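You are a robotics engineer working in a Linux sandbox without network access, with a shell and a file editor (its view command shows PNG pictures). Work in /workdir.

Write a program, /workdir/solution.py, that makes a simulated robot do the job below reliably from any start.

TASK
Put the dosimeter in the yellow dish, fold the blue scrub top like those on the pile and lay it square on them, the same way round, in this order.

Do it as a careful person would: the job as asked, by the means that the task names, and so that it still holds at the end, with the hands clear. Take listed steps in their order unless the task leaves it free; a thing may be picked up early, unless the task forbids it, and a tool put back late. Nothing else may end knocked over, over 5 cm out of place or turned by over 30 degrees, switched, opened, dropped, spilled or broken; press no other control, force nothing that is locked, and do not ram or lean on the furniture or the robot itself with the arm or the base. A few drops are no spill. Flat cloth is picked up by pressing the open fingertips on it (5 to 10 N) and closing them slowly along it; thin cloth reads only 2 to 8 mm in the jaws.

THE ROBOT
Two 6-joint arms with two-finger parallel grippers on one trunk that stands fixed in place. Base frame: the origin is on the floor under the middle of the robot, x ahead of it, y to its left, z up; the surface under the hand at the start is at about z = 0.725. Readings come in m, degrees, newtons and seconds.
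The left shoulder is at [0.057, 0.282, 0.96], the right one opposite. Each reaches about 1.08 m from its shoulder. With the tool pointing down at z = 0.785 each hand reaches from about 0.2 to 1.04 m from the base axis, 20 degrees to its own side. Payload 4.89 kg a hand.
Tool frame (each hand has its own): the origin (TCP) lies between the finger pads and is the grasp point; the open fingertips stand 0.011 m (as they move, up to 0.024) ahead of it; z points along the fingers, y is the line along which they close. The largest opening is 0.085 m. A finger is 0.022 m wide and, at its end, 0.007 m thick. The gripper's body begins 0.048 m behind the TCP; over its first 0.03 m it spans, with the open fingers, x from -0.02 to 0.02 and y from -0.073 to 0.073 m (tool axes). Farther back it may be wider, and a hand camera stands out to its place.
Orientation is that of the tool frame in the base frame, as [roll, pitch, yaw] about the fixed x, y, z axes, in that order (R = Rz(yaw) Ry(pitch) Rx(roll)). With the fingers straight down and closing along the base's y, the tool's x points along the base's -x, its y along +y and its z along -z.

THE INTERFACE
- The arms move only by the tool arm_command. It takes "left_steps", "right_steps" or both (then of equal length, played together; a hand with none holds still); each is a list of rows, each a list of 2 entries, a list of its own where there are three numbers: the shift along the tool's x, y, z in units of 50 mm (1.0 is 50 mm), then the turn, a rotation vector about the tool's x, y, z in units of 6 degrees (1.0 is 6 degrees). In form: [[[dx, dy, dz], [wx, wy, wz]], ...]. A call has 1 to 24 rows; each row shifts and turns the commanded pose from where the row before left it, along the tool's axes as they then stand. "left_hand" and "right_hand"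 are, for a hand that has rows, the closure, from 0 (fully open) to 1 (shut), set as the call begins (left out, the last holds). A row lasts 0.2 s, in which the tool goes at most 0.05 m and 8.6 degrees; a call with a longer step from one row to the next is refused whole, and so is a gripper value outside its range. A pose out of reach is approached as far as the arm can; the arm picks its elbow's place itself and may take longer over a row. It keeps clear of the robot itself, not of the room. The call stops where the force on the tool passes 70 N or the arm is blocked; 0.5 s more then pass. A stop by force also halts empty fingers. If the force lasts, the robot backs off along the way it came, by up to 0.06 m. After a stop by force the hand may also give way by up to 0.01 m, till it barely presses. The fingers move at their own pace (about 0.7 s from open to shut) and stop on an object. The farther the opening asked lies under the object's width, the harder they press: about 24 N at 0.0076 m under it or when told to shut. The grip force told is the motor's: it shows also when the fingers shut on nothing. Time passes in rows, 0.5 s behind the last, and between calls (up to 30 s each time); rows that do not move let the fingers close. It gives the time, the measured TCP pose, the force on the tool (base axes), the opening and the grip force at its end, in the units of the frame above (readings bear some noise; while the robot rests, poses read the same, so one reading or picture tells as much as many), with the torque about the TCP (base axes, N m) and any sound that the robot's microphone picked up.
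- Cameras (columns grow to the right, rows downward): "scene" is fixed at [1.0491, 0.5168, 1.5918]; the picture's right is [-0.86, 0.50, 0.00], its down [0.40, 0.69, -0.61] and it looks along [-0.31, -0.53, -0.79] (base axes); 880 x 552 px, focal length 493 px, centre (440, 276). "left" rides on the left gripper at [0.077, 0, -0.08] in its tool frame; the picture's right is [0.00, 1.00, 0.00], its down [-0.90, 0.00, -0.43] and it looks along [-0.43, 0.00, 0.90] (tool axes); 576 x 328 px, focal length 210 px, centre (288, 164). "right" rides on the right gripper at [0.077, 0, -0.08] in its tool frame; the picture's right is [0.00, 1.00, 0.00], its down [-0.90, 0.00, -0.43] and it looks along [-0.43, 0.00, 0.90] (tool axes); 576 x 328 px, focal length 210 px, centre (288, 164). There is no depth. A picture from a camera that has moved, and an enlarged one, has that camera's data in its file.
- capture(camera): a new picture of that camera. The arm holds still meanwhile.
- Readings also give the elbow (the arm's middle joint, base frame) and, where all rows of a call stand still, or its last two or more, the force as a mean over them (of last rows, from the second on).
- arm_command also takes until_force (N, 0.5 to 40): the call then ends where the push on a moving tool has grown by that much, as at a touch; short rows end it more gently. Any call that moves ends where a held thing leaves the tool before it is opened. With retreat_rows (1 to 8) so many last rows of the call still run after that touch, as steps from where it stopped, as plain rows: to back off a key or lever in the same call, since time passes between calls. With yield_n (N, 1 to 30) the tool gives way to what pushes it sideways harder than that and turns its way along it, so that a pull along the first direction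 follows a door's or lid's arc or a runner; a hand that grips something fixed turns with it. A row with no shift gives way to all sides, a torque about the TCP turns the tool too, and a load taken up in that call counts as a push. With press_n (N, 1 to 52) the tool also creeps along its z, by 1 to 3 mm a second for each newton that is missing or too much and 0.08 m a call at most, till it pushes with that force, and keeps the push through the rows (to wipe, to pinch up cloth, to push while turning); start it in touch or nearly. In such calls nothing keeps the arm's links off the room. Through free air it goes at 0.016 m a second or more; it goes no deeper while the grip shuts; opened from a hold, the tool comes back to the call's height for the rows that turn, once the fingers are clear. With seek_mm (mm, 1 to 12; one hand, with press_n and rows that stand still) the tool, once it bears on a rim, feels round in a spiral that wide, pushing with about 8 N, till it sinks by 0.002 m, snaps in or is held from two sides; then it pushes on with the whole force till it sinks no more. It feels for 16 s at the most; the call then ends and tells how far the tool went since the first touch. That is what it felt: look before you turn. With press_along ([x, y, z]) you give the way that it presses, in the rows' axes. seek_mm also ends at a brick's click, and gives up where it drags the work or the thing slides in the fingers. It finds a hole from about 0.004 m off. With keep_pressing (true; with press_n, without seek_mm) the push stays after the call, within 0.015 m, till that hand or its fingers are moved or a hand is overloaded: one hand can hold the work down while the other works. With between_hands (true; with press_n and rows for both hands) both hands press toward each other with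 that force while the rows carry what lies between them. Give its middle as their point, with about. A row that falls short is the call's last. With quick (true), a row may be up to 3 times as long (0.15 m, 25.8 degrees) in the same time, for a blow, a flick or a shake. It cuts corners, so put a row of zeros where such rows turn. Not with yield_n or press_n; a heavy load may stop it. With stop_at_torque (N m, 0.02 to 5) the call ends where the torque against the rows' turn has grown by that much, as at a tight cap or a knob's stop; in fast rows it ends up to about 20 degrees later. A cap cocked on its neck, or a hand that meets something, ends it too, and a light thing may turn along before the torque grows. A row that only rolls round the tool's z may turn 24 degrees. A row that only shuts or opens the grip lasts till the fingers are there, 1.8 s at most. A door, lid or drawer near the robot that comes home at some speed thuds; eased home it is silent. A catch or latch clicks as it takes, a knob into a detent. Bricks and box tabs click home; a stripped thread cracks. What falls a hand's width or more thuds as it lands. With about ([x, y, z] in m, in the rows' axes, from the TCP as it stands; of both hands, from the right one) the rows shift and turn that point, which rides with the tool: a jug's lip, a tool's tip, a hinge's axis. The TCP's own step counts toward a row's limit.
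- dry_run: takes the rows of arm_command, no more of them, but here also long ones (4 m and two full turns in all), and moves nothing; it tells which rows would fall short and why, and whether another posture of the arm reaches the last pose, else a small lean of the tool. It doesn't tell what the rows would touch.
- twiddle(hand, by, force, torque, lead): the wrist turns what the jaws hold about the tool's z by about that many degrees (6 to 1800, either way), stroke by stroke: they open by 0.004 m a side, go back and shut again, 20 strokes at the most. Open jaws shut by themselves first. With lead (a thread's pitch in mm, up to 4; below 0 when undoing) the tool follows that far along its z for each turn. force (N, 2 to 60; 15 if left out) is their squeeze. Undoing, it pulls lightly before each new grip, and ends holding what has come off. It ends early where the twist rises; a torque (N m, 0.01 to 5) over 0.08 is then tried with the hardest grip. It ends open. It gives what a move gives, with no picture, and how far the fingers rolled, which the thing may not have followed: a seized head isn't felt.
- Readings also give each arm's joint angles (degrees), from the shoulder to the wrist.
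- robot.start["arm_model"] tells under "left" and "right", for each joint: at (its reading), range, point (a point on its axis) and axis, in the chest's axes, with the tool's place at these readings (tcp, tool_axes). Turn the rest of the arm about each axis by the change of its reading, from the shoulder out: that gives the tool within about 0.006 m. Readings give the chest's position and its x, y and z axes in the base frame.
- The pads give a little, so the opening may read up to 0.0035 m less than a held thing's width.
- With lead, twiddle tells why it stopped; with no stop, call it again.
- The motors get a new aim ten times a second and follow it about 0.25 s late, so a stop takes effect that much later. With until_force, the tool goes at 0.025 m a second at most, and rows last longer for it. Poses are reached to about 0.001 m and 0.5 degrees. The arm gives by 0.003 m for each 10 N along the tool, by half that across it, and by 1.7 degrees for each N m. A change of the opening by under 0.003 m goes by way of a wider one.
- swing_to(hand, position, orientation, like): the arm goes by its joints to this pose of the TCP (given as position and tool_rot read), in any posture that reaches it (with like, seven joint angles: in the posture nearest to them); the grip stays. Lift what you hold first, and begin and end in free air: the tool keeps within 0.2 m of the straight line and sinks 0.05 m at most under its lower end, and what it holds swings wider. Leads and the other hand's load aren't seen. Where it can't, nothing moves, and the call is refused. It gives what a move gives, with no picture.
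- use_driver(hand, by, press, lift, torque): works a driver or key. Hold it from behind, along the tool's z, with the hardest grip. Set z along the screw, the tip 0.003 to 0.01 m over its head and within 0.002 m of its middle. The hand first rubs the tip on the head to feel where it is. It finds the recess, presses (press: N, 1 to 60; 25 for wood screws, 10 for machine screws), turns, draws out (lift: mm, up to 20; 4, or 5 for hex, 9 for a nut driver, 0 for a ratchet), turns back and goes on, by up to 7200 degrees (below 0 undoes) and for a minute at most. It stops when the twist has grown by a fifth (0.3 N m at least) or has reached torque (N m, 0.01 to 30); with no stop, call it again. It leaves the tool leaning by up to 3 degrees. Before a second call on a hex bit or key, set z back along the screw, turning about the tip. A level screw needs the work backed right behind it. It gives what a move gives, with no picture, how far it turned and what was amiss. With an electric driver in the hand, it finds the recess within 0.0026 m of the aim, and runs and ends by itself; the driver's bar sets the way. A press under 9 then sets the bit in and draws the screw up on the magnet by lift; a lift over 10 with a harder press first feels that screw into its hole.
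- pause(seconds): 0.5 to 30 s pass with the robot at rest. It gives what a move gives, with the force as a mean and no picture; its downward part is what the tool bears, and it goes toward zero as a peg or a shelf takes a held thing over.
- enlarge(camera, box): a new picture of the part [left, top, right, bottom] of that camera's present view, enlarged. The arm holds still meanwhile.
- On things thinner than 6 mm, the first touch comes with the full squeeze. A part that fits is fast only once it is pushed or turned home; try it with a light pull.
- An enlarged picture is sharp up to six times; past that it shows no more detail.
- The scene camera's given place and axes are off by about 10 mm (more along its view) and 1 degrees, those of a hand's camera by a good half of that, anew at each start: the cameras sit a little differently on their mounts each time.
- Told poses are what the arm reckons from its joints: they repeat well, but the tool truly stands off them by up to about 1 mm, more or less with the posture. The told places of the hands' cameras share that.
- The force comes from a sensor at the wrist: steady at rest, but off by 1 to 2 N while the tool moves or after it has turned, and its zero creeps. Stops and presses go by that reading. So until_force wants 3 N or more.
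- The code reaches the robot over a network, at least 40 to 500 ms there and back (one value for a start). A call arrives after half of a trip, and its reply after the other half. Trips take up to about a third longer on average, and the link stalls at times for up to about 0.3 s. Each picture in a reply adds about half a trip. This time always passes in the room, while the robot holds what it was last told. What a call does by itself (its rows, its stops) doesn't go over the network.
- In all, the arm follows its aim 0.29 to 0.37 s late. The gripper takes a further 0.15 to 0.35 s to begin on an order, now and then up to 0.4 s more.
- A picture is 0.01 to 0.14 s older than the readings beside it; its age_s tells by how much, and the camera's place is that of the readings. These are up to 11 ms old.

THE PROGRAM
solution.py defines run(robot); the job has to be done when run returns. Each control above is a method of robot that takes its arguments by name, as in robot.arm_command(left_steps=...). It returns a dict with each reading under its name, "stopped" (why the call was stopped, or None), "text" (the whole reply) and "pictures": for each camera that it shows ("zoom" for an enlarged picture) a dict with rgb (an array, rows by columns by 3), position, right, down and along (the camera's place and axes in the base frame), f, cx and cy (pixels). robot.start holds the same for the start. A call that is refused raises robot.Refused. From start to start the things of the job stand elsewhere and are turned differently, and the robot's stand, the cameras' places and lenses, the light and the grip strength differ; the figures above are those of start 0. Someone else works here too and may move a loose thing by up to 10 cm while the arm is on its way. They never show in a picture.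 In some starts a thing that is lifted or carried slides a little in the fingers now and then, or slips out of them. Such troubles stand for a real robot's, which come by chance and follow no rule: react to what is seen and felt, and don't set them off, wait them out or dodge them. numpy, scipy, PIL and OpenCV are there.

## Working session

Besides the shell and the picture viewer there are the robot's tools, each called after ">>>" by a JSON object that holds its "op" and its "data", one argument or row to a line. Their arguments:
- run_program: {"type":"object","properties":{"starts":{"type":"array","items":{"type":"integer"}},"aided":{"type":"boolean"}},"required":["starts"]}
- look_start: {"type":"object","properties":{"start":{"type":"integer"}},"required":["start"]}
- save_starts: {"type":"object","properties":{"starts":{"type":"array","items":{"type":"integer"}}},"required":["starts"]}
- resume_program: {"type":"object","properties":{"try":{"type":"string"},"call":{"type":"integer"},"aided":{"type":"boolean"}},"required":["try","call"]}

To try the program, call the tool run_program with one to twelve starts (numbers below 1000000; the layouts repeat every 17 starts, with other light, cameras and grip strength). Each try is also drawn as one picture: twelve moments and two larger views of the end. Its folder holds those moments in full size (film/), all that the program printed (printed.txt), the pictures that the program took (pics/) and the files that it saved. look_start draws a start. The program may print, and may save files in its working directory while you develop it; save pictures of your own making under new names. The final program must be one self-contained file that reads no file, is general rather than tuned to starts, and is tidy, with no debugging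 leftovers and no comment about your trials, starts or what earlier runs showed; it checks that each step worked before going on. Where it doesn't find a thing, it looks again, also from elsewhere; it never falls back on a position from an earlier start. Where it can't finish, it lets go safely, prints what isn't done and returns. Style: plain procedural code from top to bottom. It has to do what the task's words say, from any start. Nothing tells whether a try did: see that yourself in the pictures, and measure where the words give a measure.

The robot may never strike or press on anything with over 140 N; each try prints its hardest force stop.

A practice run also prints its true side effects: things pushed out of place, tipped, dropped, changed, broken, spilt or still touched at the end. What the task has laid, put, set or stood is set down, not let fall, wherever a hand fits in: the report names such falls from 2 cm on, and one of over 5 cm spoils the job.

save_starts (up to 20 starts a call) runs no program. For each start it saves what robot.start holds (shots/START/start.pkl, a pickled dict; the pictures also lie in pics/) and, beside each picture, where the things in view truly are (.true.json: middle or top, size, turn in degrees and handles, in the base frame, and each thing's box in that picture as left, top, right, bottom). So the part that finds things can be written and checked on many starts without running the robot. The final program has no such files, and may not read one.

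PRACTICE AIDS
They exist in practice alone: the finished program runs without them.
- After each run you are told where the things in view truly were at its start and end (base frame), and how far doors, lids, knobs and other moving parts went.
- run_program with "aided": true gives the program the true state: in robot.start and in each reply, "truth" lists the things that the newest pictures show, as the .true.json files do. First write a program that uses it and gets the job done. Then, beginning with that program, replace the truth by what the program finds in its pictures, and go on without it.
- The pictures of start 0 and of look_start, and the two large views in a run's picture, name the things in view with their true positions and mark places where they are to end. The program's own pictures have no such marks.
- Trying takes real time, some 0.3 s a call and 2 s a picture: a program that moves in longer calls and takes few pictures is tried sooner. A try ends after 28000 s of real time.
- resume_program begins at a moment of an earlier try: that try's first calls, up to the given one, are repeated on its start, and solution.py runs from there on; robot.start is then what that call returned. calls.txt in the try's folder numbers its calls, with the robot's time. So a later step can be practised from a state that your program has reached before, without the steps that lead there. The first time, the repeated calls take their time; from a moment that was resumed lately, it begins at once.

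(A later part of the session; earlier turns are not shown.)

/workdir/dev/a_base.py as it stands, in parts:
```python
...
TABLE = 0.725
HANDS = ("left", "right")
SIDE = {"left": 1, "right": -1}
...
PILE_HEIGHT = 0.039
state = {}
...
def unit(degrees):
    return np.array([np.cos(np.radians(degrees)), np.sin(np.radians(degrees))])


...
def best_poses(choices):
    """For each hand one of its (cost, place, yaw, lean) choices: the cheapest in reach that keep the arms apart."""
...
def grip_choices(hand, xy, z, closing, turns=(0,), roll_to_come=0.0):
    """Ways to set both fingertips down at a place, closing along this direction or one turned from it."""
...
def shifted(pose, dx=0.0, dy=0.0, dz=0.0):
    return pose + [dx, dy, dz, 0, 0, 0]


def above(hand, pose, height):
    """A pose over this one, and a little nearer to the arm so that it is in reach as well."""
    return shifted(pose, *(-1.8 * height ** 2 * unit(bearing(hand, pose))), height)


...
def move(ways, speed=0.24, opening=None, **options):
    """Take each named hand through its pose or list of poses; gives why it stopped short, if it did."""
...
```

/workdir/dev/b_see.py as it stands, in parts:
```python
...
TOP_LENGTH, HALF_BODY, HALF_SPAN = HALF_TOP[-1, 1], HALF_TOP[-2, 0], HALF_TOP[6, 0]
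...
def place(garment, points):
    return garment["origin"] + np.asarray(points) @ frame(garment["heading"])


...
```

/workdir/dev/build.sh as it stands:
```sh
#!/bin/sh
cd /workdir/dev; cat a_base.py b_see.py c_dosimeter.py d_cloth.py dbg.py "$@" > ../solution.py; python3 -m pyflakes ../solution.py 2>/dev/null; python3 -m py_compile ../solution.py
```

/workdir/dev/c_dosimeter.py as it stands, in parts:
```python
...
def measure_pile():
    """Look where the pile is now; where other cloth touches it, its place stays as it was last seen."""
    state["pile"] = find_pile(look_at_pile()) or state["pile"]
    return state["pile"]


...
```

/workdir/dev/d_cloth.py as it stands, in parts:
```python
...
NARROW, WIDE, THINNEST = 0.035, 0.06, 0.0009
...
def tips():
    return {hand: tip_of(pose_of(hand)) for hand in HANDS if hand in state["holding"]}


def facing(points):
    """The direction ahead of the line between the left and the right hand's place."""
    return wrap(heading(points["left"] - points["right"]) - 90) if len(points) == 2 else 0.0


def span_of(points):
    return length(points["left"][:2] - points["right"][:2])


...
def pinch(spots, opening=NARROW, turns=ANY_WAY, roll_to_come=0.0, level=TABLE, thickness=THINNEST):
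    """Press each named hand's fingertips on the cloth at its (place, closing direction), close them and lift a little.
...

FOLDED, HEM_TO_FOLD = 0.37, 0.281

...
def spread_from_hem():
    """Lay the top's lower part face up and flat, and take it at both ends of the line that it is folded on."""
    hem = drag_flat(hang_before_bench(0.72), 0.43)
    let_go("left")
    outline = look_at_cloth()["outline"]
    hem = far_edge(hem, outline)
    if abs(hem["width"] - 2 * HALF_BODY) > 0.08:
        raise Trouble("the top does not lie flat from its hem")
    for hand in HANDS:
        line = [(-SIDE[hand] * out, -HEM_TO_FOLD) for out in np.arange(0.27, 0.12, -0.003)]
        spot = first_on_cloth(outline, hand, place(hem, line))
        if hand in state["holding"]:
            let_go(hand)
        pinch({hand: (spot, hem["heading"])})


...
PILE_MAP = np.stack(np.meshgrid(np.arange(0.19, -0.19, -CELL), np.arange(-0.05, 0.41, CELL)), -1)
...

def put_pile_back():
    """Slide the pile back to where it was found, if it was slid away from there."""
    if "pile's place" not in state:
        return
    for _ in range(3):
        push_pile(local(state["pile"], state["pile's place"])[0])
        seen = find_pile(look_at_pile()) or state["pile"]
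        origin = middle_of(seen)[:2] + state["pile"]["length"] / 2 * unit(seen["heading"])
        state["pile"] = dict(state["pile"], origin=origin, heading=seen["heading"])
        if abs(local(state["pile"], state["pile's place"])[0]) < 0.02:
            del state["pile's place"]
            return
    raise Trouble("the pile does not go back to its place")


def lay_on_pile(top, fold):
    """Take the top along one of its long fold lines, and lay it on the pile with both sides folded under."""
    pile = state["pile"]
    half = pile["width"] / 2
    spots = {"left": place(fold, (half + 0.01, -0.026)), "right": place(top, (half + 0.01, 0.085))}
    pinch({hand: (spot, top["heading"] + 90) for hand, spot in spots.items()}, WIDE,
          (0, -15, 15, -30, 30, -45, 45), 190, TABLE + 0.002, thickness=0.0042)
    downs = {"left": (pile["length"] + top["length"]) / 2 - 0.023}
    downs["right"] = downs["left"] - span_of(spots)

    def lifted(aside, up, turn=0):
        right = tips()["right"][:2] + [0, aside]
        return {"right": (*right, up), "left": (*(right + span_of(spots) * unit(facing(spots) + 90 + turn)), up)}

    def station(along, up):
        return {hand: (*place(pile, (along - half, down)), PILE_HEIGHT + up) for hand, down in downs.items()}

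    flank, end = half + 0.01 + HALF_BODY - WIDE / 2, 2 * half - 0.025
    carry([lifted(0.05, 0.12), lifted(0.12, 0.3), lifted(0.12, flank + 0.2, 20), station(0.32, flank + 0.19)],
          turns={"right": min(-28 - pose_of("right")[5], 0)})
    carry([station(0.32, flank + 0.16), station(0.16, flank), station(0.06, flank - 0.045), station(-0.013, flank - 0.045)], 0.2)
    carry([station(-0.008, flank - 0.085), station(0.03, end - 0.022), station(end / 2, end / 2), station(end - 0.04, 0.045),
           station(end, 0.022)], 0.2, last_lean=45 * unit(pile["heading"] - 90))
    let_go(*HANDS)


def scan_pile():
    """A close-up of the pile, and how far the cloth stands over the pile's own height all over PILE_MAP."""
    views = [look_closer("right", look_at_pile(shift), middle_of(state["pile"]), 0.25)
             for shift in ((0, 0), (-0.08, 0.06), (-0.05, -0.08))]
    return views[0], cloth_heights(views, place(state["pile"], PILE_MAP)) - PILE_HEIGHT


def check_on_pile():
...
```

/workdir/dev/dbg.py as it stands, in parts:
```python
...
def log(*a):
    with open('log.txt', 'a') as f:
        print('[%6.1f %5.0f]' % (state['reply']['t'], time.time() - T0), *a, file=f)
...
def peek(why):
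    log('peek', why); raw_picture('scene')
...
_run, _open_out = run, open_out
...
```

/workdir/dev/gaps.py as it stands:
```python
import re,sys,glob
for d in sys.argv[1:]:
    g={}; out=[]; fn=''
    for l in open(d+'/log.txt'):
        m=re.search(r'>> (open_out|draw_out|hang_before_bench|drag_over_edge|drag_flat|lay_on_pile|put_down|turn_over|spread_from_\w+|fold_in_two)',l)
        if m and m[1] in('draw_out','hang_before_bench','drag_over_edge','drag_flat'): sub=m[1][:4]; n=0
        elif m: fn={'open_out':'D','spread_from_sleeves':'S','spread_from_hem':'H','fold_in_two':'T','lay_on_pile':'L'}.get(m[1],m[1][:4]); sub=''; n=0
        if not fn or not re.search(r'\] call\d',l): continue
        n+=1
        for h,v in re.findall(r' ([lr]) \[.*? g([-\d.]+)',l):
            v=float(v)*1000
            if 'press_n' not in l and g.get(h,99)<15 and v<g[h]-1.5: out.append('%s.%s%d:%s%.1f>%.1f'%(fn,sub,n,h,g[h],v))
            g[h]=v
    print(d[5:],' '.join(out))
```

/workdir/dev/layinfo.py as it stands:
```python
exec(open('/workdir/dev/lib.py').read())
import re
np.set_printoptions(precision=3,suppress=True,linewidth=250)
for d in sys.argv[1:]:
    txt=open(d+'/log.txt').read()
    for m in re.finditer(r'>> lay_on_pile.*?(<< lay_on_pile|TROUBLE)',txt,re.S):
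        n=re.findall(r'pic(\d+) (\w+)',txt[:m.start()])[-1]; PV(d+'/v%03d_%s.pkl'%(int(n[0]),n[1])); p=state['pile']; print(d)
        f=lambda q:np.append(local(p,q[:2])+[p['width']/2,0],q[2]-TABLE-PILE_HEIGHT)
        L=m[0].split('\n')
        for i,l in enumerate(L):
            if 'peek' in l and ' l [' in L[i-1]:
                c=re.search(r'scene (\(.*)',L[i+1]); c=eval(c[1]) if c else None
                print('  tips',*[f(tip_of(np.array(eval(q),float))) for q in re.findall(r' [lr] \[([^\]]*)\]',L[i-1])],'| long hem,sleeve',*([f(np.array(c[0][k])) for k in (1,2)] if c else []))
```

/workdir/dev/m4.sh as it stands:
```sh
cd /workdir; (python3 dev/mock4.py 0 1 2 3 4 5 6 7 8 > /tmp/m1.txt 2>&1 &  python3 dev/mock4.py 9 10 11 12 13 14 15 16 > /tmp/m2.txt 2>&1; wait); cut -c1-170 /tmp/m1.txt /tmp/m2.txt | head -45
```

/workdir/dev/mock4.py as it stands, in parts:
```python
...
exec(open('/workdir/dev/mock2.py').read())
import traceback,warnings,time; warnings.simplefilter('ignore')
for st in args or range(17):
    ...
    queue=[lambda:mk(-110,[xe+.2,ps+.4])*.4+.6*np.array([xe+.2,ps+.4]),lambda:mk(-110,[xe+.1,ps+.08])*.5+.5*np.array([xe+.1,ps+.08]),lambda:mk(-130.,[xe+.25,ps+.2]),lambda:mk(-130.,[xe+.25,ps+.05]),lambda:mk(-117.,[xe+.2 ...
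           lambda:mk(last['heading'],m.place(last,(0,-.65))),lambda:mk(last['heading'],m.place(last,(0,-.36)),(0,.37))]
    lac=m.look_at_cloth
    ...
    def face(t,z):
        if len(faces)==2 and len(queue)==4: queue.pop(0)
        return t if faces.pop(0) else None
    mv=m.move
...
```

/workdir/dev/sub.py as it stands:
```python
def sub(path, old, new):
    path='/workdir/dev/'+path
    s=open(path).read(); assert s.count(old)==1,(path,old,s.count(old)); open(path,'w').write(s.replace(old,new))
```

View /workdir/pics/s.png

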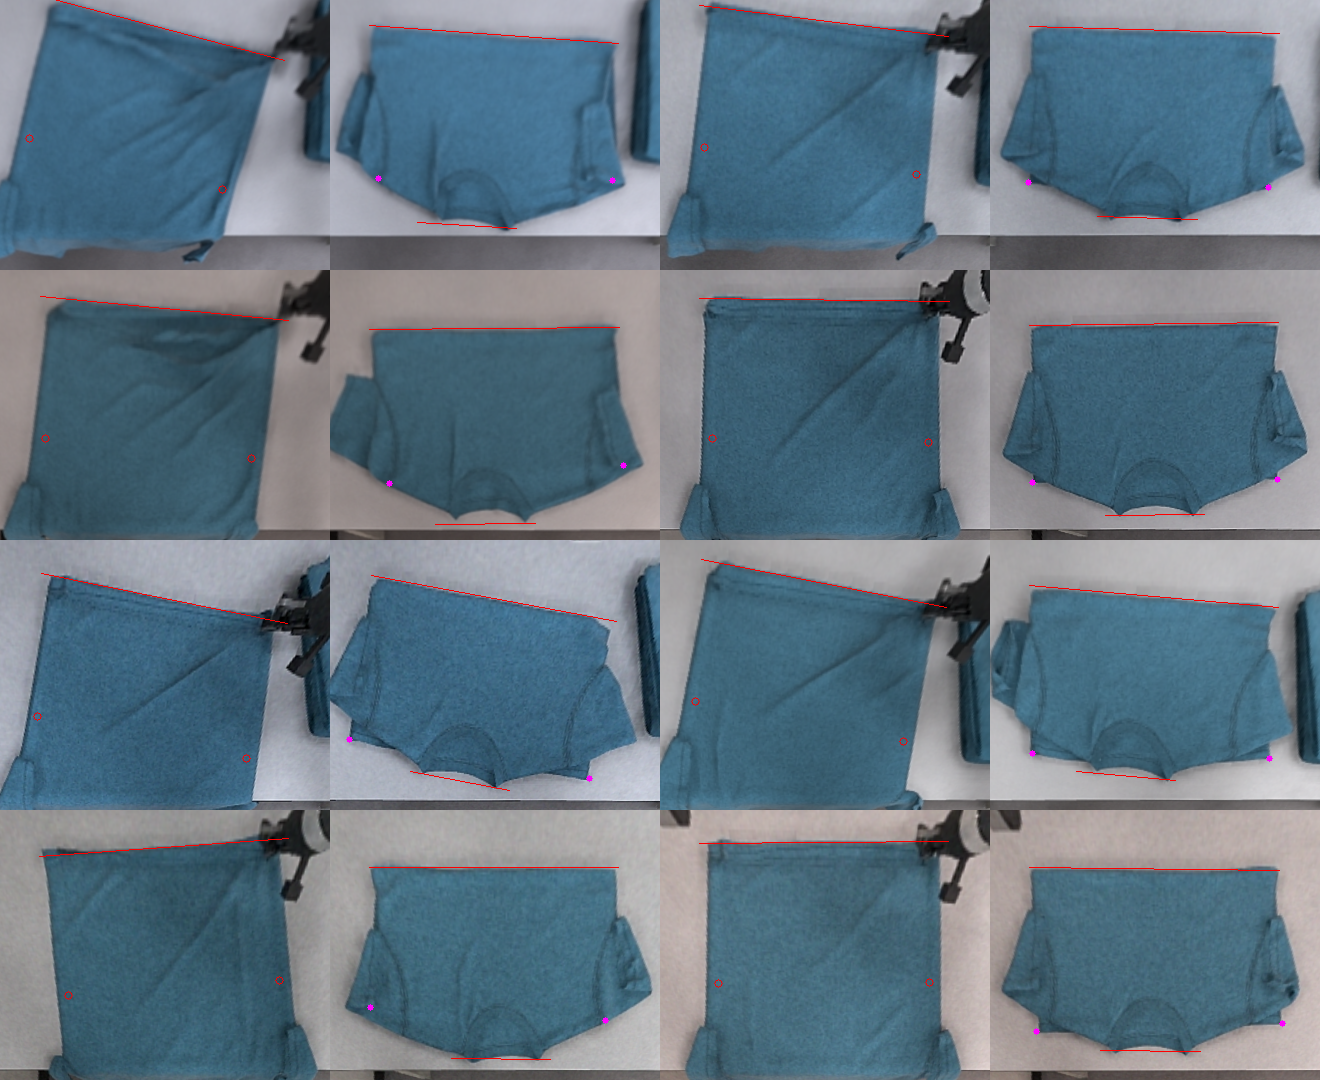

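```bash
cd /workdir/dev; python3 - <<'EOF'
from sub import sub
sub('d_cloth.py','''    half = pile["width"] / 2
    spots = {"left": place(fold, (half + 0.01, -0.026)), "right": place(top, (half + 0.01, 0.085))}
''','''    half, over_hem = pile["width"] / 2, max(2 * top["length"] - TOP_LENGTH + 0.01, 0.085)
    spots = {"left": place(fold, (half + 0.01, -0.026)), "right": place(top, (half + 0.01, over_hem))}
''')
sub('d_cloth.py','''    downs = {"left": (pile["length"] + top["length"]) / 2 - 0.023}
    downs["right"] = downs["left"] - span_of(spots)

    def lifted(aside, up, turn=0):
        right = tips()["right"][:2] + [0, aside]
        return {"right": (*right, up), "left": (*(right + span_of(spots) * unit(facing(spots) + 90 + turn)), up)}

    def station(along, up):
        return {hand: (*place(pile, (along - half, down)), PILE_HEIGHT + up) for hand, down in downs.items()}
''','''    between = (pile["length"] + top["length"] - span_of(spots)) / 2 - 0.024

    def slack_span(up):
        return span_of(spots) - 0.022 * up

    def lifted(aside, up, turn=0):
        right = tips()["right"][:2] + [0, aside]
        return {"right": (*right, up), "left": (*(right + slack_span(up) * unit(facing(spots) + 90 + turn)), up)}

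    def station(along, up):
        return {hand: (*place(pile, (along - half, between + SIDE[hand] * slack_span(up) / 2)), PILE_HEIGHT + up)
                for hand in HANDS}
''')
sub('d_cloth.py','0.37, 0.281','0.37, 0.286')
sub('d_cloth.py','''pinch({hand: (spot, hem["heading"])})''','''pinch({hand: (spot, hem["heading"])}, (NARROW + WIDE) / 2)''')
EOF
cd ..; sh dev/build.sh; sh dev/m4.sh | grep -B1 -E "FAIL|UNREACH"; sed -i 's/(0,-.36)),(0,.37))/(0,-.36)),(0,.37))/; s/return t if faces.pop(0) else None/return (dict(t,origin=m.place(t,(0,-float(os.environ.get("DL",0))))) if len(faces)==1 else t) if faces.pop(0) else None/' dev/mock4.py; sed -i 's/if len(faces)==1 else t/if len(faces)==0 else t/; s/^import traceback,/import os,traceback,/' dev/mock4.py; echo long;  DL=0.025 sh dev/m4.sh | grep -B1 -E "FAIL|UNREACH"; echo short; DL=-0.02 sh dev/m4.sh | grep -B1 -E "FAIL|UNREACH"
```

```text
long
== layout 12 xe 0.56 ps 0.06 open 90/2.7 S0 34/1.0 [0.40 168]S180 37/0.7 [0.38 172]T 11/0.4 push 2/0.0 lay 54/1.3 clear 28/0.5 back 0/0.0 down 7/0.0 
== layout 13 xe 0.56 ps -0.22 open 87/1.6 S0 33/0.7 [0.43 178]S180 38/0.5 [0.39 180]T 11/0.3 push 19/0.1   UNREACH 99 right (5, [0.9, -0.18, 0.84, 3.48, -43.56, 148.66], 
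short
```

```bash
cd /workdir; DL=0.025 python3 dev/mock4.py 13 | cut -c100-900
```

```text
9/0.1   UNREACH 99 right (5, [0.9, -0.18, 0.84, 3.48, -43.56, 148.66], {'spare': 0.0, 'bend': 42.24, 'roll': -125.912, 'joints': [[0.899, -0.179, 0.835], [0.886, -0.012, 1.01], [0.793, -0.042, 1.032], [0.834, -0.17, 1.032], [0.461, -0.29, 1.011], [0.409, -0.128, 1.011], [0.019, -0.293, 0.96]], 'camera': [0.959, -0.151, 0.924]})
```

```bash
cd /workdir/dev; python3 - <<'EOF'
from sub import sub
sub('d_cloth.py','''                put_pile_back()
            spread_from_sleeves''','''                put_pile_back()
            measure_pile()
            spread_from_sleeves''')
EOF
cat > x3.py <<'EOF'
LIMIT = 5600
def run(robot):
    try:
        _run(robot); peek('end')
        if '<< check_on_pile' in open('log.txt').read():
            h = ndimage.gaussian_filter(np.maximum(scan_pile()[1], 0), 4)
            spot = place(state["pile"], PILE_MAP.reshape(-1, 2)[h.argmax()]); log('pat', spot, h.max())
            g = best_poses({'right': grip_choices('right', spot, TABLE + PILE_HEIGHT + 0.008, 45, (0, 20, -20))})['right']
            move({'right': [above('right', g, 0.14), shifted(g, dz=0.045)]}, opening={'right': 0.025})
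            move({'right': g}, 0.04, until_force=5)
            move({'right': [shifted(g, dz=0.045), above('right', g, 0.14)]})
            log('<< lay_on_pile again'); check_on_pile()
    except Exception:
        log(traceback.format_exc())
        print(traceback.format_exc()[-100:])
EOF
cd ..; sh dev/build.sh x3.py; python3 dev/mock2.py 4 2>&1 | tail -3 | cut -c1-200
```

```text
Folding anew, since the right hand cannot reach [0.83 0.33 0.72].
The scrub top does not lie neatly folded on the pile: the right hand cannot reach [0.83 0.33 0.72].
 t 646.8000000000003
```

>>> {"op": "run_program", "data": {
  "starts": [51,52,53,54,55,56,58,59,60,61,62,65],
  "aided": true
}}

```text
start 51: the program ran to its end; ended at 589 s after 291 calls; force stops 0; side effects: none; picture: runs/019_start51/film.png
truly, at the start (base frame, m): dosimeter middle [0.78, 0.084, 0.733], turned -70.0 degrees; dosimeter dish top [0.823, -0.502, 0.729], turned -117.0 degrees; blue scrub top middle [0.915, 0.372, 0.764], its own corners (two of the hem, then the upper outer ends) [[0.805, 0.446, 0.727], [0.875, 0.402, 0.727], [0.886, 0.309, 0.726], [0.868, 0.509, 0.726]], the middle of its top edge [1.03, 0.333, 0.727], 14% lying open
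truly, at the end (base frame, m): dosimeter middle [0.822, -0.502, 0.737], turned -112.0 degrees; dosimeter dish top [0.823, -0.502, 0.729], turned -117.0 degrees; blue scrub top middle [0.822, -0.23, 0.776], its own corners (two of the hem, then the upper outer ends) [[0.984, -0.133, 0.766], [0.965, -0.229, 0.768], [0.846, -0.152, 0.765], [0.883, -0.253, 0.773]], the middle of its top edge [0.993, -0.248, 0.768], 27% lying open; folded blue scrub top middle [0.847, -0.222, 0.754], turned -86.0 degrees; folded blue scrub top middle [0.851, -0.215, 0.734], turned -88.0 degrees
Folding anew, since the top sticks out from the pile.
The dosimeter is in the dish, and the scrub top lies folded on the pile.
show where the others' do")
<run_path>.Trouble: the top's collar does not show where the others' do

start 52: the program ran to its end; ended at 725 s after 341 calls; force stops 0; side effects: none; picture: runs/019_start52/film.png
truly, at the start (base frame, m): dosimeter middle [0.769, 0.104, 0.733], turned 138.0 degrees; dosimeter dish top [0.819, -0.467, 0.729], turned -87.0 degrees; blue scrub top middle [0.869, 0.298, 0.764], its own corners (two of the hem, then the upper outer ends) [[0.744, 0.341, 0.727], [0.823, 0.317, 0.727], [0.856, 0.23, 0.726], [0.788, 0.419, 0.726]], the middle of its top edge [0.99, 0.289, 0.727], 14% lying open; folded blue scrub top middle [0.854, -0.203, 0.754], turned -88.0 degrees; folded blue scrub top middle [0.86, -0.198, 0.734], turned -91.0 degrees
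truly, at the end (base frame, m): dosimeter middle [0.817, -0.466, 0.737], turned 99.0 degrees; dosimeter dish top [0.819, -0.467, 0.729], turned -87.0 degrees; blue scrub top middle [0.848, -0.208, 0.775], its own corners (two of the hem, then the upper outer ends) [[0.985, -0.18, 0.766], [1.011, -0.271, 0.766], [0.923, -0.159, 0.766], [0.887, -0.225, 0.778]], the middle of its top edge [1.026, -0.192, 0.766], 29% lying open; folded blue scrub top middle [0.854, -0.203, 0.754], turned -88.0 degrees
Folding anew, since the top's hem does not lie open.
The dosimeter is in the dish, and the scrub top lies folded on the pile.

start 53: the program ran to its end; ended at 339 s after 185 calls; force stops 0; side effects: none; picture: runs/019_start53/film.png
truly, at the start (base frame, m): dosimeter middle [0.772, 0.157, 0.733], turned -120.0 degrees; dosimeter dish top [0.765, -0.341, 0.729], turned -106.0 degrees; blue scrub top middle [0.78, 0.382, 0.764], its own corners (two of the hem, then the upper outer ends) [[0.681, 0.47, 0.727], [0.745, 0.417, 0.727], [0.742, 0.324, 0.726], [0.752, 0.524, 0.726]], the middle of its top edge [0.888, 0.327, 0.727], 14% lying open; folded blue scrub top middle [0.815, -0.097, 0.754], turned -87.0 degrees; folded blue scrub top middle [0.819, -0.09, 0.734], turned -89.0 degrees; yellow dish middle [0.765, -0.341, 0.736], turned -106.0 degrees
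truly, at the end (base frame, m): dosimeter middle [0.765, -0.34, 0.737], turned -152.0 degrees; dosimeter dish top [0.765, -0.341, 0.729], turned -106.0 degrees; blue scrub top middle [0.79, -0.097, 0.776], its own corners (two of the hem, then the upper outer ends) [[0.921, -0.065, 0.766], [0.929, -0.144, 0.766], [0.846, -0.035, 0.765], [0.833, -0.105, 0.784]], the middle of its top edge [0.968, -0.088, 0.766], 28% lying open; folded blue scrub top middle [0.815, -0.097, 0.754], turned -87.0 degrees
The dosimeter is in the dish, and the scrub top lies folded on the pile.

start 54: the program ran to its end; ended at 336 s after 180 calls; force stops 0; side effects: none; picture: runs/019_start54/film.png
truly, at the start (base frame, m): dosimeter middle [0.783, -0.059, 0.733], turned 4.0 degrees; dosimeter dish top [0.789, -0.549, 0.729], turned -114.0 degrees; blue scrub top middle [0.799, 0.213, 0.764], its own corners (two of the hem, then the upper outer ends) [[0.705, 0.307, 0.727], [0.765, 0.251, 0.727], [0.757, 0.158, 0.726], [0.78, 0.357, 0.726]], the middle of its top edge [0.903, 0.152, 0.727], 14% lying open; folded blue scrub top middle [0.82, -0.289, 0.754], turned -92.0 degrees; folded blue scrub top middle [0.825, -0.288, 0.734], turned -94.0 degrees
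truly, at the end (base frame, m): dosimeter middle [0.79, -0.549, 0.737], turned -31.0 degrees; dosimeter dish top [0.789, -0.549, 0.729], turned -114.0 degrees; blue scrub top middle [0.811, -0.293, 0.775], its own corners (two of the hem, then the upper outer ends) [[0.952, -0.267, 0.766], [0.969, -0.354, 0.766], [0.879, -0.23, 0.765], [0.864, -0.309, 0.773]], the middle of its top edge [0.986, -0.305, 0.766], 28% lying open; folded blue scrub top middle [0.82, -0.289, 0.754], turned -91.0 degrees; folded blue scrub top middle [0.825, -0.288, 0.734], turned -94.0 degrees
The dosimeter is in the dish, and the scrub top lies folded on the pile.

start 55: the program ran to its end; ended at 321 s after 181 calls; force stops 0; side effects: none; picture: runs/019_start55/film.png
truly, at the start (base frame, m): dosimeter middle [0.672, 0.161, 0.733], turned -41.0 degrees; dosimeter dish top [0.657, -0.351, 0.729], turned -74.0 degrees; blue scrub top middle [0.86, 0.448, 0.764], its own corners (two of the hem, then the upper outer ends) [[0.731, 0.475, 0.727], [0.812, 0.461, 0.727], [0.856, 0.378, 0.726], [0.766, 0.558, 0.726]], the middle of its top edge [0.982, 0.453, 0.727], 14% lying open; folded blue scrub top middle [0.786, -0.095, 0.754], turned -92.0 degrees; folded blue scrub top middle [0.791, -0.095, 0.734], turned -95.0 degrees
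truly, at the end (base frame, m): dosimeter middle [0.655, -0.352, 0.737], turned -78.0 degrees; dosimeter dish top [0.657, -0.351, 0.729], turned -74.0 degrees; blue scrub top middle [0.774, -0.094, 0.775], its own corners (two of the hem, then the upper outer ends) [[0.906, -0.08, 0.765], [0.947, -0.168, 0.767], [0.855, -0.045, 0.765], [0.802, -0.136, 0.78]], the middle of its top edge [0.95, -0.093, 0.766], 28% lying open; folded blue scrub top middle [0.786, -0.095, 0.754], turned -92.0 degrees
The dosimeter is in the dish, and the scrub top lies folded on the pile.

start 56: the program ran to its end; ended at 405 s after 184 calls; force stops 0; side effects: none; picture: runs/019_start56/film.png
truly, at the start (base frame, m): dosimeter middle [0.744, 0.053, 0.733], turned 151.0 degrees; dosimeter dish top [0.778, -0.438, 0.729], turned -76.0 degrees; blue scrub top middle [0.879, 0.447, 0.764], its own corners (two of the hem, then the upper outer ends) [[0.747, 0.452, 0.727], [0.829, 0.452, 0.727], [0.887, 0.378, 0.726], [0.767, 0.54, 0.726]], the middle of its top edge [0.998, 0.474, 0.727], 14% lying open; yellow dish middle [0.778, -0.438, 0.736], turned -76.0 degrees; folded blue scrub top middle [0.927, -0.194, 0.754], turned -92.0 degrees; folded blue scrub top middle [0.932, -0.193, 0.734], turned -95.0 degrees
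truly, at the end (base frame, m): dosimeter middle [0.778, -0.438, 0.737], turned 114.0 degrees; dosimeter dish top [0.778, -0.438, 0.729], turned -76.0 degrees; blue scrub top middle [0.921, -0.197, 0.774], its own corners (two of the hem, then the upper outer ends) [[1.068, -0.163, 0.766], [1.087, -0.267, 0.766], [0.99, -0.141, 0.765], [0.971, -0.227, 0.769]], the middle of its top edge [1.091, -0.204, 0.766], 29% lying open; folded blue scrub top middle [0.927, -0.194, 0.754], turned -92.0 degrees; yellow dish middle [0.778, -0.438, 0.736], turned -76.0 degrees
The dosimeter is in the dish, and the scrub top lies folded on the pile.

start 58: the program ran to its end; ended at 1024 s after 448 calls; force stops 0; side effects: none; picture: runs/019_start58/film.png
truly, at the start (base frame, m): dosimeter middle [0.713, -0.181, 0.733], turned -144.0 degrees; dosimeter dish top [0.761, -0.737, 0.729], turned -102.0 degrees; blue scrub top middle [0.86, 0.034, 0.764], its own corners (two of the hem, then the upper outer ends) [[0.731, 0.061, 0.727], [0.812, 0.047, 0.727], [0.856, -0.035, 0.726], [0.765, 0.144, 0.726]], the middle of its top edge [0.981, 0.04, 0.727], 14% lying open; folded blue scrub top middle [0.822, -0.468, 0.754], turned -95.0 degrees; folded blue scrub top middle [0.827, -0.471, 0.734], turned -98.0 degrees
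truly, at the end (base frame, m): dosimeter middle [0.761, -0.736, 0.737], turned 172.0 degrees; dosimeter dish top [0.761, -0.737, 0.729], turned -102.0 degrees; blue scrub top middle [0.807, -0.008, 0.755], its own corners (two of the hem, then the upper outer ends) [[0.7, -0.009, 0.729], [0.679, 0.04, 0.731], [0.83, -0.129, 0.73], [0.796, 0.028, 0.762]], the middle of its top edge [0.93, 0.042, 0.751], 22% lying open
Folding anew, since the top does not lie smooth.
Folding anew, since the left hand has no hold on the cloth.
Folding anew, since the top does not lie smooth.
 open_out
    look_at_cloth(); raise Enough()
                     ^^^^^^^^^^^^^^
<run_path>.Enough

start 59: the program ran to its end; ended at 311 s after 180 calls; force stops 0; side effects: none; picture: runs/019_start59/film.png
truly, at the start (base frame, m): dosimeter middle [0.675, 0.074, 0.733], turned 89.0 degrees; dosimeter dish top [0.697, -0.382, 0.729], turned -93.0 degrees; blue scrub top middle [0.892, 0.46, 0.764], its own corners (two of the hem, then the upper outer ends) [[0.768, 0.506, 0.727], [0.846, 0.48, 0.727], [0.877, 0.392, 0.726], [0.814, 0.583, 0.726]], the middle of its top edge [1.013, 0.448, 0.727], 14% lying open; folded blue scrub top middle [0.793, -0.143, 0.754], turned -89.0 degrees; folded blue scrub top middle [0.798, -0.138, 0.734], turned -91.0 degrees; yellow dish middle [0.697, -0.382, 0.736], turned -93.0 degrees
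truly, at the end (base frame, m): dosimeter middle [0.697, -0.381, 0.737], turned 53.0 degrees; dosimeter dish top [0.697, -0.382, 0.729], turned -93.0 degrees; blue scrub top middle [0.785, -0.141, 0.777], its own corners (two of the hem, then the upper outer ends) [[0.921, -0.103, 0.776], [0.946, -0.193, 0.766], [0.86, -0.074, 0.765], [0.836, -0.144, 0.777]], the middle of its top edge [0.957, -0.133, 0.766], 28% lying open; folded blue scrub top middle [0.793, -0.143, 0.754], turned -89.0 degrees
The dosimeter is in the dish, and the scrub top lies folded on the pile.

start 60: the program ran to its end; ended at 679 s after 293 calls; force stops 0; side effects: none; picture: runs/019_start60/film.png
truly, at the start (base frame, m): dosimeter middle [0.644, -0.092, 0.733], turned 65.0 degrees; dosimeter dish top [0.661, -0.578, 0.729], turned -56.0 degrees; blue scrub top middle [0.893, 0.21, 0.764], its own corners (two of the hem, then the upper outer ends) [[0.771, 0.261, 0.727], [0.848, 0.232, 0.727], [0.877, 0.143, 0.726], [0.82, 0.336, 0.726]], the middle of its top edge [1.014, 0.194, 0.727], 14% lying open
truly, at the end (base frame, m): dosimeter middle [0.662, -0.577, 0.737], turned 21.0 degrees; dosimeter dish top [0.661, -0.578, 0.729], turned -56.0 degrees; blue scrub top middle [0.891, -0.303, 0.776], its own corners (two of the hem, then the upper outer ends) [[1.009, -0.292, 0.775], [1.031, -0.403, 0.766], [0.963, -0.248, 0.765], [0.94, -0.346, 0.776]], the middle of its top edge [1.067, -0.326, 0.766], 28% lying open; folded blue scrub top middle [0.912, -0.307, 0.754], turned -95.0 degrees
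Folding anew, since the top does not lie smooth.
The dosimeter is in the dish, and the scrub top lies folded on the pile.

start 61: the program ran to its end; ended at 706 s after 289 calls; force stops 0; side effects: none; picture: runs/019_start61/film.png
truly, at the start (base frame, m): dosimeter middle [0.849, 0.108, 0.733], turned 136.0 degrees; dosimeter dish top [0.808, -0.393, 0.729], turned -107.0 degrees; blue scrub top middle [0.853, 0.39, 0.764], its own corners (two of the hem, then the upper outer ends) [[0.741, 0.462, 0.727], [0.812, 0.419, 0.727], [0.824, 0.327, 0.726], [0.804, 0.527, 0.726]], the middle of its top edge [0.968, 0.352, 0.727], 14% lying open; folded blue scrub top middle [0.854, -0.153, 0.754], turned -86.0 degrees; folded blue scrub top middle [0.858, -0.146, 0.734], turned -89.0 degrees
truly, at the end (base frame, m): dosimeter middle [0.808, -0.392, 0.737], turned 105.0 degrees; dosimeter dish top [0.808, -0.393, 0.729], turned -107.0 degrees; blue scrub top middle [1.013, 0.434, 0.742], its own corners (two of the hem, then the upper outer ends) [[0.946, 0.217, 0.726], [0.98, 0.086, 0.727], [0.922, 0.458, 0.726], [1.034, 0.515, 0.764]], the middle of its top edge [0.992, 0.654, 0.727], 32% lying open
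Folding anew, since the top does not lie smooth.
Folding anew, since the top does not open out.
 open_out
    look_at_cloth(); raise Enough()
                     ^^^^^^^^^^^^^^
<run_path>.Enough

start 62: the program ran to its end; ended at 673 s after 327 calls; force stops 0; side effects: none; picture: runs/019_start62/film.png
truly, at the start (base frame, m): dosimeter middle [0.885, 0.078, 0.733], turned 139.0 degrees; dosimeter dish top [0.787, -0.469, 0.729], turned -99.0 degrees; blue scrub top middle [0.876, 0.345, 0.764], its own corners (two of the hem, then the upper outer ends) [[0.745, 0.362, 0.727], [0.827, 0.354, 0.727], [0.878, 0.276, 0.726], [0.773, 0.447, 0.726]], the middle of its top edge [0.997, 0.362, 0.727], 14% lying open
truly, at the end (base frame, m): dosimeter middle [0.787, -0.468, 0.737], turned 105.0 degrees; dosimeter dish top [0.787, -0.469, 0.729], turned -99.0 degrees; blue scrub top middle [0.906, 0.244, 0.729], its own corners (two of the hem, then the upper outer ends) [[1.061, 0.552, 0.731], [0.819, 0.611, 0.727], [0.647, 0.153, 0.633], [0.931, 0.053, 0.732]], the middle of its top edge [0.878, -0.047, 0.727], 69% lying open
Folding anew, since the top does not open out.
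Folding anew, since the right hand cannot reach [0.92 0.2  0.72].
Folding anew, since the left hand has no hold on the cloth.
Folding anew, since the left hand has no hold on the cloth.
 open_out
    look_at_cloth(); raise Enough()
                     ^^^^^^^^^^^^^^
<run_path>.Enough

start 65: the program ran to its end; ended at 757 s after 330 calls; force stops 0; side effects: none; picture: runs/019_start65/film.png
truly, at the start (base frame, m): dosimeter middle [0.804, 0.18, 0.733], turned -124.0 degrees; dosimeter dish top [0.76, -0.39, 0.729], turned -101.0 degrees; blue scrub top middle [0.948, 0.441, 0.764], its own corners (two of the hem, then the upper outer ends) [[0.828, 0.497, 0.727], [0.904, 0.465, 0.727], [0.928, 0.375, 0.726], [0.881, 0.57, 0.726]], the middle of its top edge [1.067, 0.42, 0.727], 14% lying open
truly, at the end (base frame, m): dosimeter middle [0.761, -0.39, 0.737], turned -160.0 degrees; dosimeter dish top [0.76, -0.39, 0.729], turned -101.0 degrees; blue scrub top middle [0.986, 0.467, 0.739], its own corners (two of the hem, then the upper outer ends) [[0.83, 0.286, 0.73], [0.959, 0.087, 0.727], [0.821, 0.425, 0.726], [1.013, 0.781, 0.73]], the middle of its top edge [1.053, 0.702, 0.73], 37% lying open
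Folding anew, since the top does not lie smooth.
Folding anew, since the top does not open out.
 open_out
    look_at_cloth(); raise Enough()
                     ^^^^^^^^^^^^^^
<run_path>.Enough
```

```bash
cd /workdir; python3 dev/gaps.py runs/019_*; for d in runs/019_*; do grep -h "<< measure_folded" $d/log.txt | sed -E "s/.*'length': ([0-9.]+).*'width': ([0-9.]+).*/$(basename $d) \1 \2/"; done | tr '\n' ';'; echo; python3 dev/layinfo.py runs/019_* | awk 'NR%4==1||NR%4==3' | paste - - | cut -c5-170; python3 dev/hm.py 6 runs/019_start5[1-5]; cp pics/s.png pics/s1.png; python3 dev/hm.py 6 runs/019_start5[6-9] runs/019_start6*
```

```text
019_start51 H.drag15:r5.3>3.3 H.drag9:l5.6>3.3
019_start52 D.draw8:r5.6>2.3 D.draw8:r6.5>2.3 H.drag9:l5.2>3.2 L.6:l6.5>4.9
019_start53 S.drag8:r5.5>2.3
019_start54 
019_start55 D.5:l6.0>3.6 H.drag9:l4.8>3.2
019_start56 
019_start58 D.draw9:r6.5>4.0 S.4:l5.2>2.3 S.drag8:l5.9>3.6 S.drag8:r5.6>2.9 L.9:l5.9>4.3 D.draw1:l2.0>0.0 D.5:l5.9>2.3 turn.11:r6.5>3.6 turn.5:r5.6>2.3 turn.draw1:l5.9>3.2
019_start59 H.hang1:r4.0>2.4
019_start60 S.4:l7.2>3.6 H.hang2:r4.7>2.1
019_start61 
019_start62 D.drag10:l6.0>3.2 D.draw1:l2.0>0.0 turn.13:l6.5>3.2
019_start65 S.drag8:l6.1>3.2 D.5:l6.8>4.0
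019_start51 0.364 0.498;019_start51 0.362 0.483;019_start52 0.361 0.489;019_start53 0.374 0.484;019_start54 0.366 0.496;019_start55 0.374 0.491;019_start56 0.364 0.497;019_start58 0.362 0.492;019_start58 0.343 0.492;019_start59 0.367 0.493;019_start60 0.373 0.492;019_start60 0.383 0.492;019_start61 0.382 0.486;019_start65 0.367 0.495;
/019_start51	  tips [-0.011  0.336  0.305] [-0.014  0.091  0.301] | long hem,sleeve [0.047 0.054 0.002] [0.15  0.196 0.002]
/019_start51	  tips [-0.014  0.335  0.302] [-0.013  0.092  0.302] | long hem,sleeve [0.122 0.059 0.014] [0.209 0.174 0.001]
/019_start52	  tips [-0.013  0.334  0.303] [-0.014  0.09   0.304] | long hem,sleeve [0.061 0.019 0.002] [0.181 0.109 0.005]
/019_start53	  tips [-0.014  0.34   0.301] [-0.013  0.094  0.302] | long hem,sleeve [0.083 0.066 0.003] [0.196 0.142 0.001]
/019_start54	  tips [-0.015  0.338  0.302] [-0.014  0.089  0.303] | long hem,sleeve [0.077 0.026 0.002] [0.201 0.121 0.003]
/019_start55	  tips [-0.012  0.342  0.299] [-0.013  0.093  0.301] | long hem,sleeve [0.077 0.011 0.002] [0.196 0.111 0.006]
/019_start56	  tips [-0.015  0.338  0.305] [-0.014  0.09   0.305] | long hem,sleeve [0.068 0.014 0.002] [0.195 0.117 0.003]
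/019_start58	  tips [0.002 0.342 0.303] [-0.012  0.095  0.3  ] | long hem,sleeve [0.081 0.041 0.004] [0.218 0.143 0.005]
/019_start58	  tips [0.009 0.333 0.304] [-0.012  0.107  0.3  ] | long hem,sleeve [0.095 0.053 0.002] [0.217 0.166 0.001]
/019_start59	  tips [-0.013  0.338  0.301] [-0.013  0.087  0.301] | long hem,sleeve [0.085 0.025 0.002] [0.205 0.109 0.003]
/019_start60	  tips [0.002 0.349 0.304] [-0.014  0.1    0.304] | long hem,sleeve [0.088 0.053 0.01 ] [0.208 0.125 0.001]
/019_start60	  tips [0.    0.352 0.303] [-0.013  0.113  0.301] | long hem,sleeve [0.053 0.051 0.005] [0.201 0.133 0.003]
/019_start61	  tips [-0.013  0.344  0.303] [-0.012  0.104  0.298] | long hem,sleeve [0.065 0.089 0.002] [0.18  0.195 0.007]
/019_start65	  tips [-0.012  0.339  0.306] [-0.011  0.09   0.299] | long hem,sleeve [0.093 0.078 0.002] [0.192 0.202 0.004]
019_start51 L[-0.3 -0.9 -2.3] R[1.3 2.1 1.5] near[-1.6  0.2  0.4] neck[-2.1  1.2] top4.9 TRUE out[ 1.8  1.6 -0.5 -1.2] z0.815  sticks out from the pile
019_start51 L[-2.1 -1.3 -0.7] R[ 1.1  0.3 -0.1] near[-1.1 -0.5 -0.5] neck[-1.9  0.5] top3.9 TRUE out[-1.2  0.6 -0.7 -1.7] z0.808 << check_on_pile
019_start51 L[-2.9 -1.5 -0.7] R[ 1.5  0.7 -0.9] near[-1.1 -0.3 -0.3] neck[-3.3  1.5] top3.5 TRUE out[-1.1  0.6 -0.7 -1.7] z0.801 show where the others' do
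019_start56 L[ 0.  -0.4 -1.6] R[-1.6  0.4  0. ] near[-1.4 -1.4 -1.6] neck[-1.  -0.3] top3.7 TRUE out[ 0.2  0.5  0.1 -1.5] z0.800 << check_on_pile
019_start56 L[ 0.  -0.2 -0.6] R[-1.6  0.4  0. ] near[-1.4 -1.4 -1.6] neck[-1.  -0.4] top3.5 TRUE out[ 0.2  0.5  0.1 -1.3] z0.798 << check_on_pile
019_start58 L[-1.3 -0.7 -0.7] R[-1.3 -0.3 -2.5] near[-1.2 -0.6 -0.6] neck[-1.8  0.3] top5.5 TRUE out[ 0.9 -1.  -1.8 -2.1] z0.821 e top does not lie smooth
019_start58 L[-1.1 -0.7 -1.1] R[ 0.7 -0.1 -1.3] near[-1.1 -0.9 -0.5] neck[-3.3  2.6] top5.7 TRUE out[-0.7 -2.8 -1.1 -2.7] z0.824 e top does not lie smooth
019_start59 L[-1.1 -0.1 -1.3] R[-0.3 -0.7 -1.1] near[-0.8 -0.8 -1.2] neck[-0.3 -1.2] top4.1 TRUE out[-0.8  0.3 -0.1 -1.5] z0.804 << check_on_pile
019_start59 L[-1.1 -0.1 -1.3] R[-0.1 -0.5 -1.1] near[-1.  -1.  -1.2] neck[-0.4 -1.2] top3.7 TRUE out[-0.8  0.3 -0.1 -1.4] z0.804 << check_on_pile
019_start60 L[ 0.6 -0.2 -0.8] R[-1.2 -1.4 -1.4] near[-0.8 -1.2 -1.8] neck[-1.3 -0.7] top5.9 TRUE out[ 0.6  0.7 -1.2 -2.4] z0.826 e top does not lie smooth
019_start60 L[-0.2 -0.4 -0.6] R[-1.2 -0.2 -2.4] near[-0.4 -0.6 -1. ] neck[ 0.3 -1.8] top5.1 TRUE out[ 1.3 -0.5 -1.9 -1.7] z0.821 << check_on_pile
019_start60 L[-0.2 -0.4 -0.6] R[-1.2 -0.2 -1.2] near[-0.4 -0.4 -0.2] neck[-1.  -0.9] top3.7 TRUE out[ 1.3 -0.5 -1.9 -1.2] z0.805 << check_on_pile
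019_start61 L[-0.9  0.1 -0.9] R[-0.3  0.1  0.5] near[ 0.6 -0.2  0.8] neck[-1.8  0.3] top5.5 TRUE out[-0.6  1.6 -1.6 -1.6] z0.823 e top does not lie smooth
019_start65 L[ 0.8  0.8 -1.4] R[ 0.   0.2 -0.8] near[-1.4 -0.4  2.2] neck[-1.3  1.5] top5.7 TRUE out[-1.6  0.2  0.4 -0.6] z0.826 e top does not lie smoothTraceback (most recent call last):
  File "/workdir/dev/hm.py", line 15, in <module>
    rgb=sample(views[0],views[0]['rgb'],place(pile,cv2.resize(PILE_MAP,None,fx=K,fy=K)),TABLE+.052); rgb=sharp(np.clip(rgb*205/np.percentile(rgb,85),0,255))
               ~~~~~^^^
IndexError: list index out of range
```

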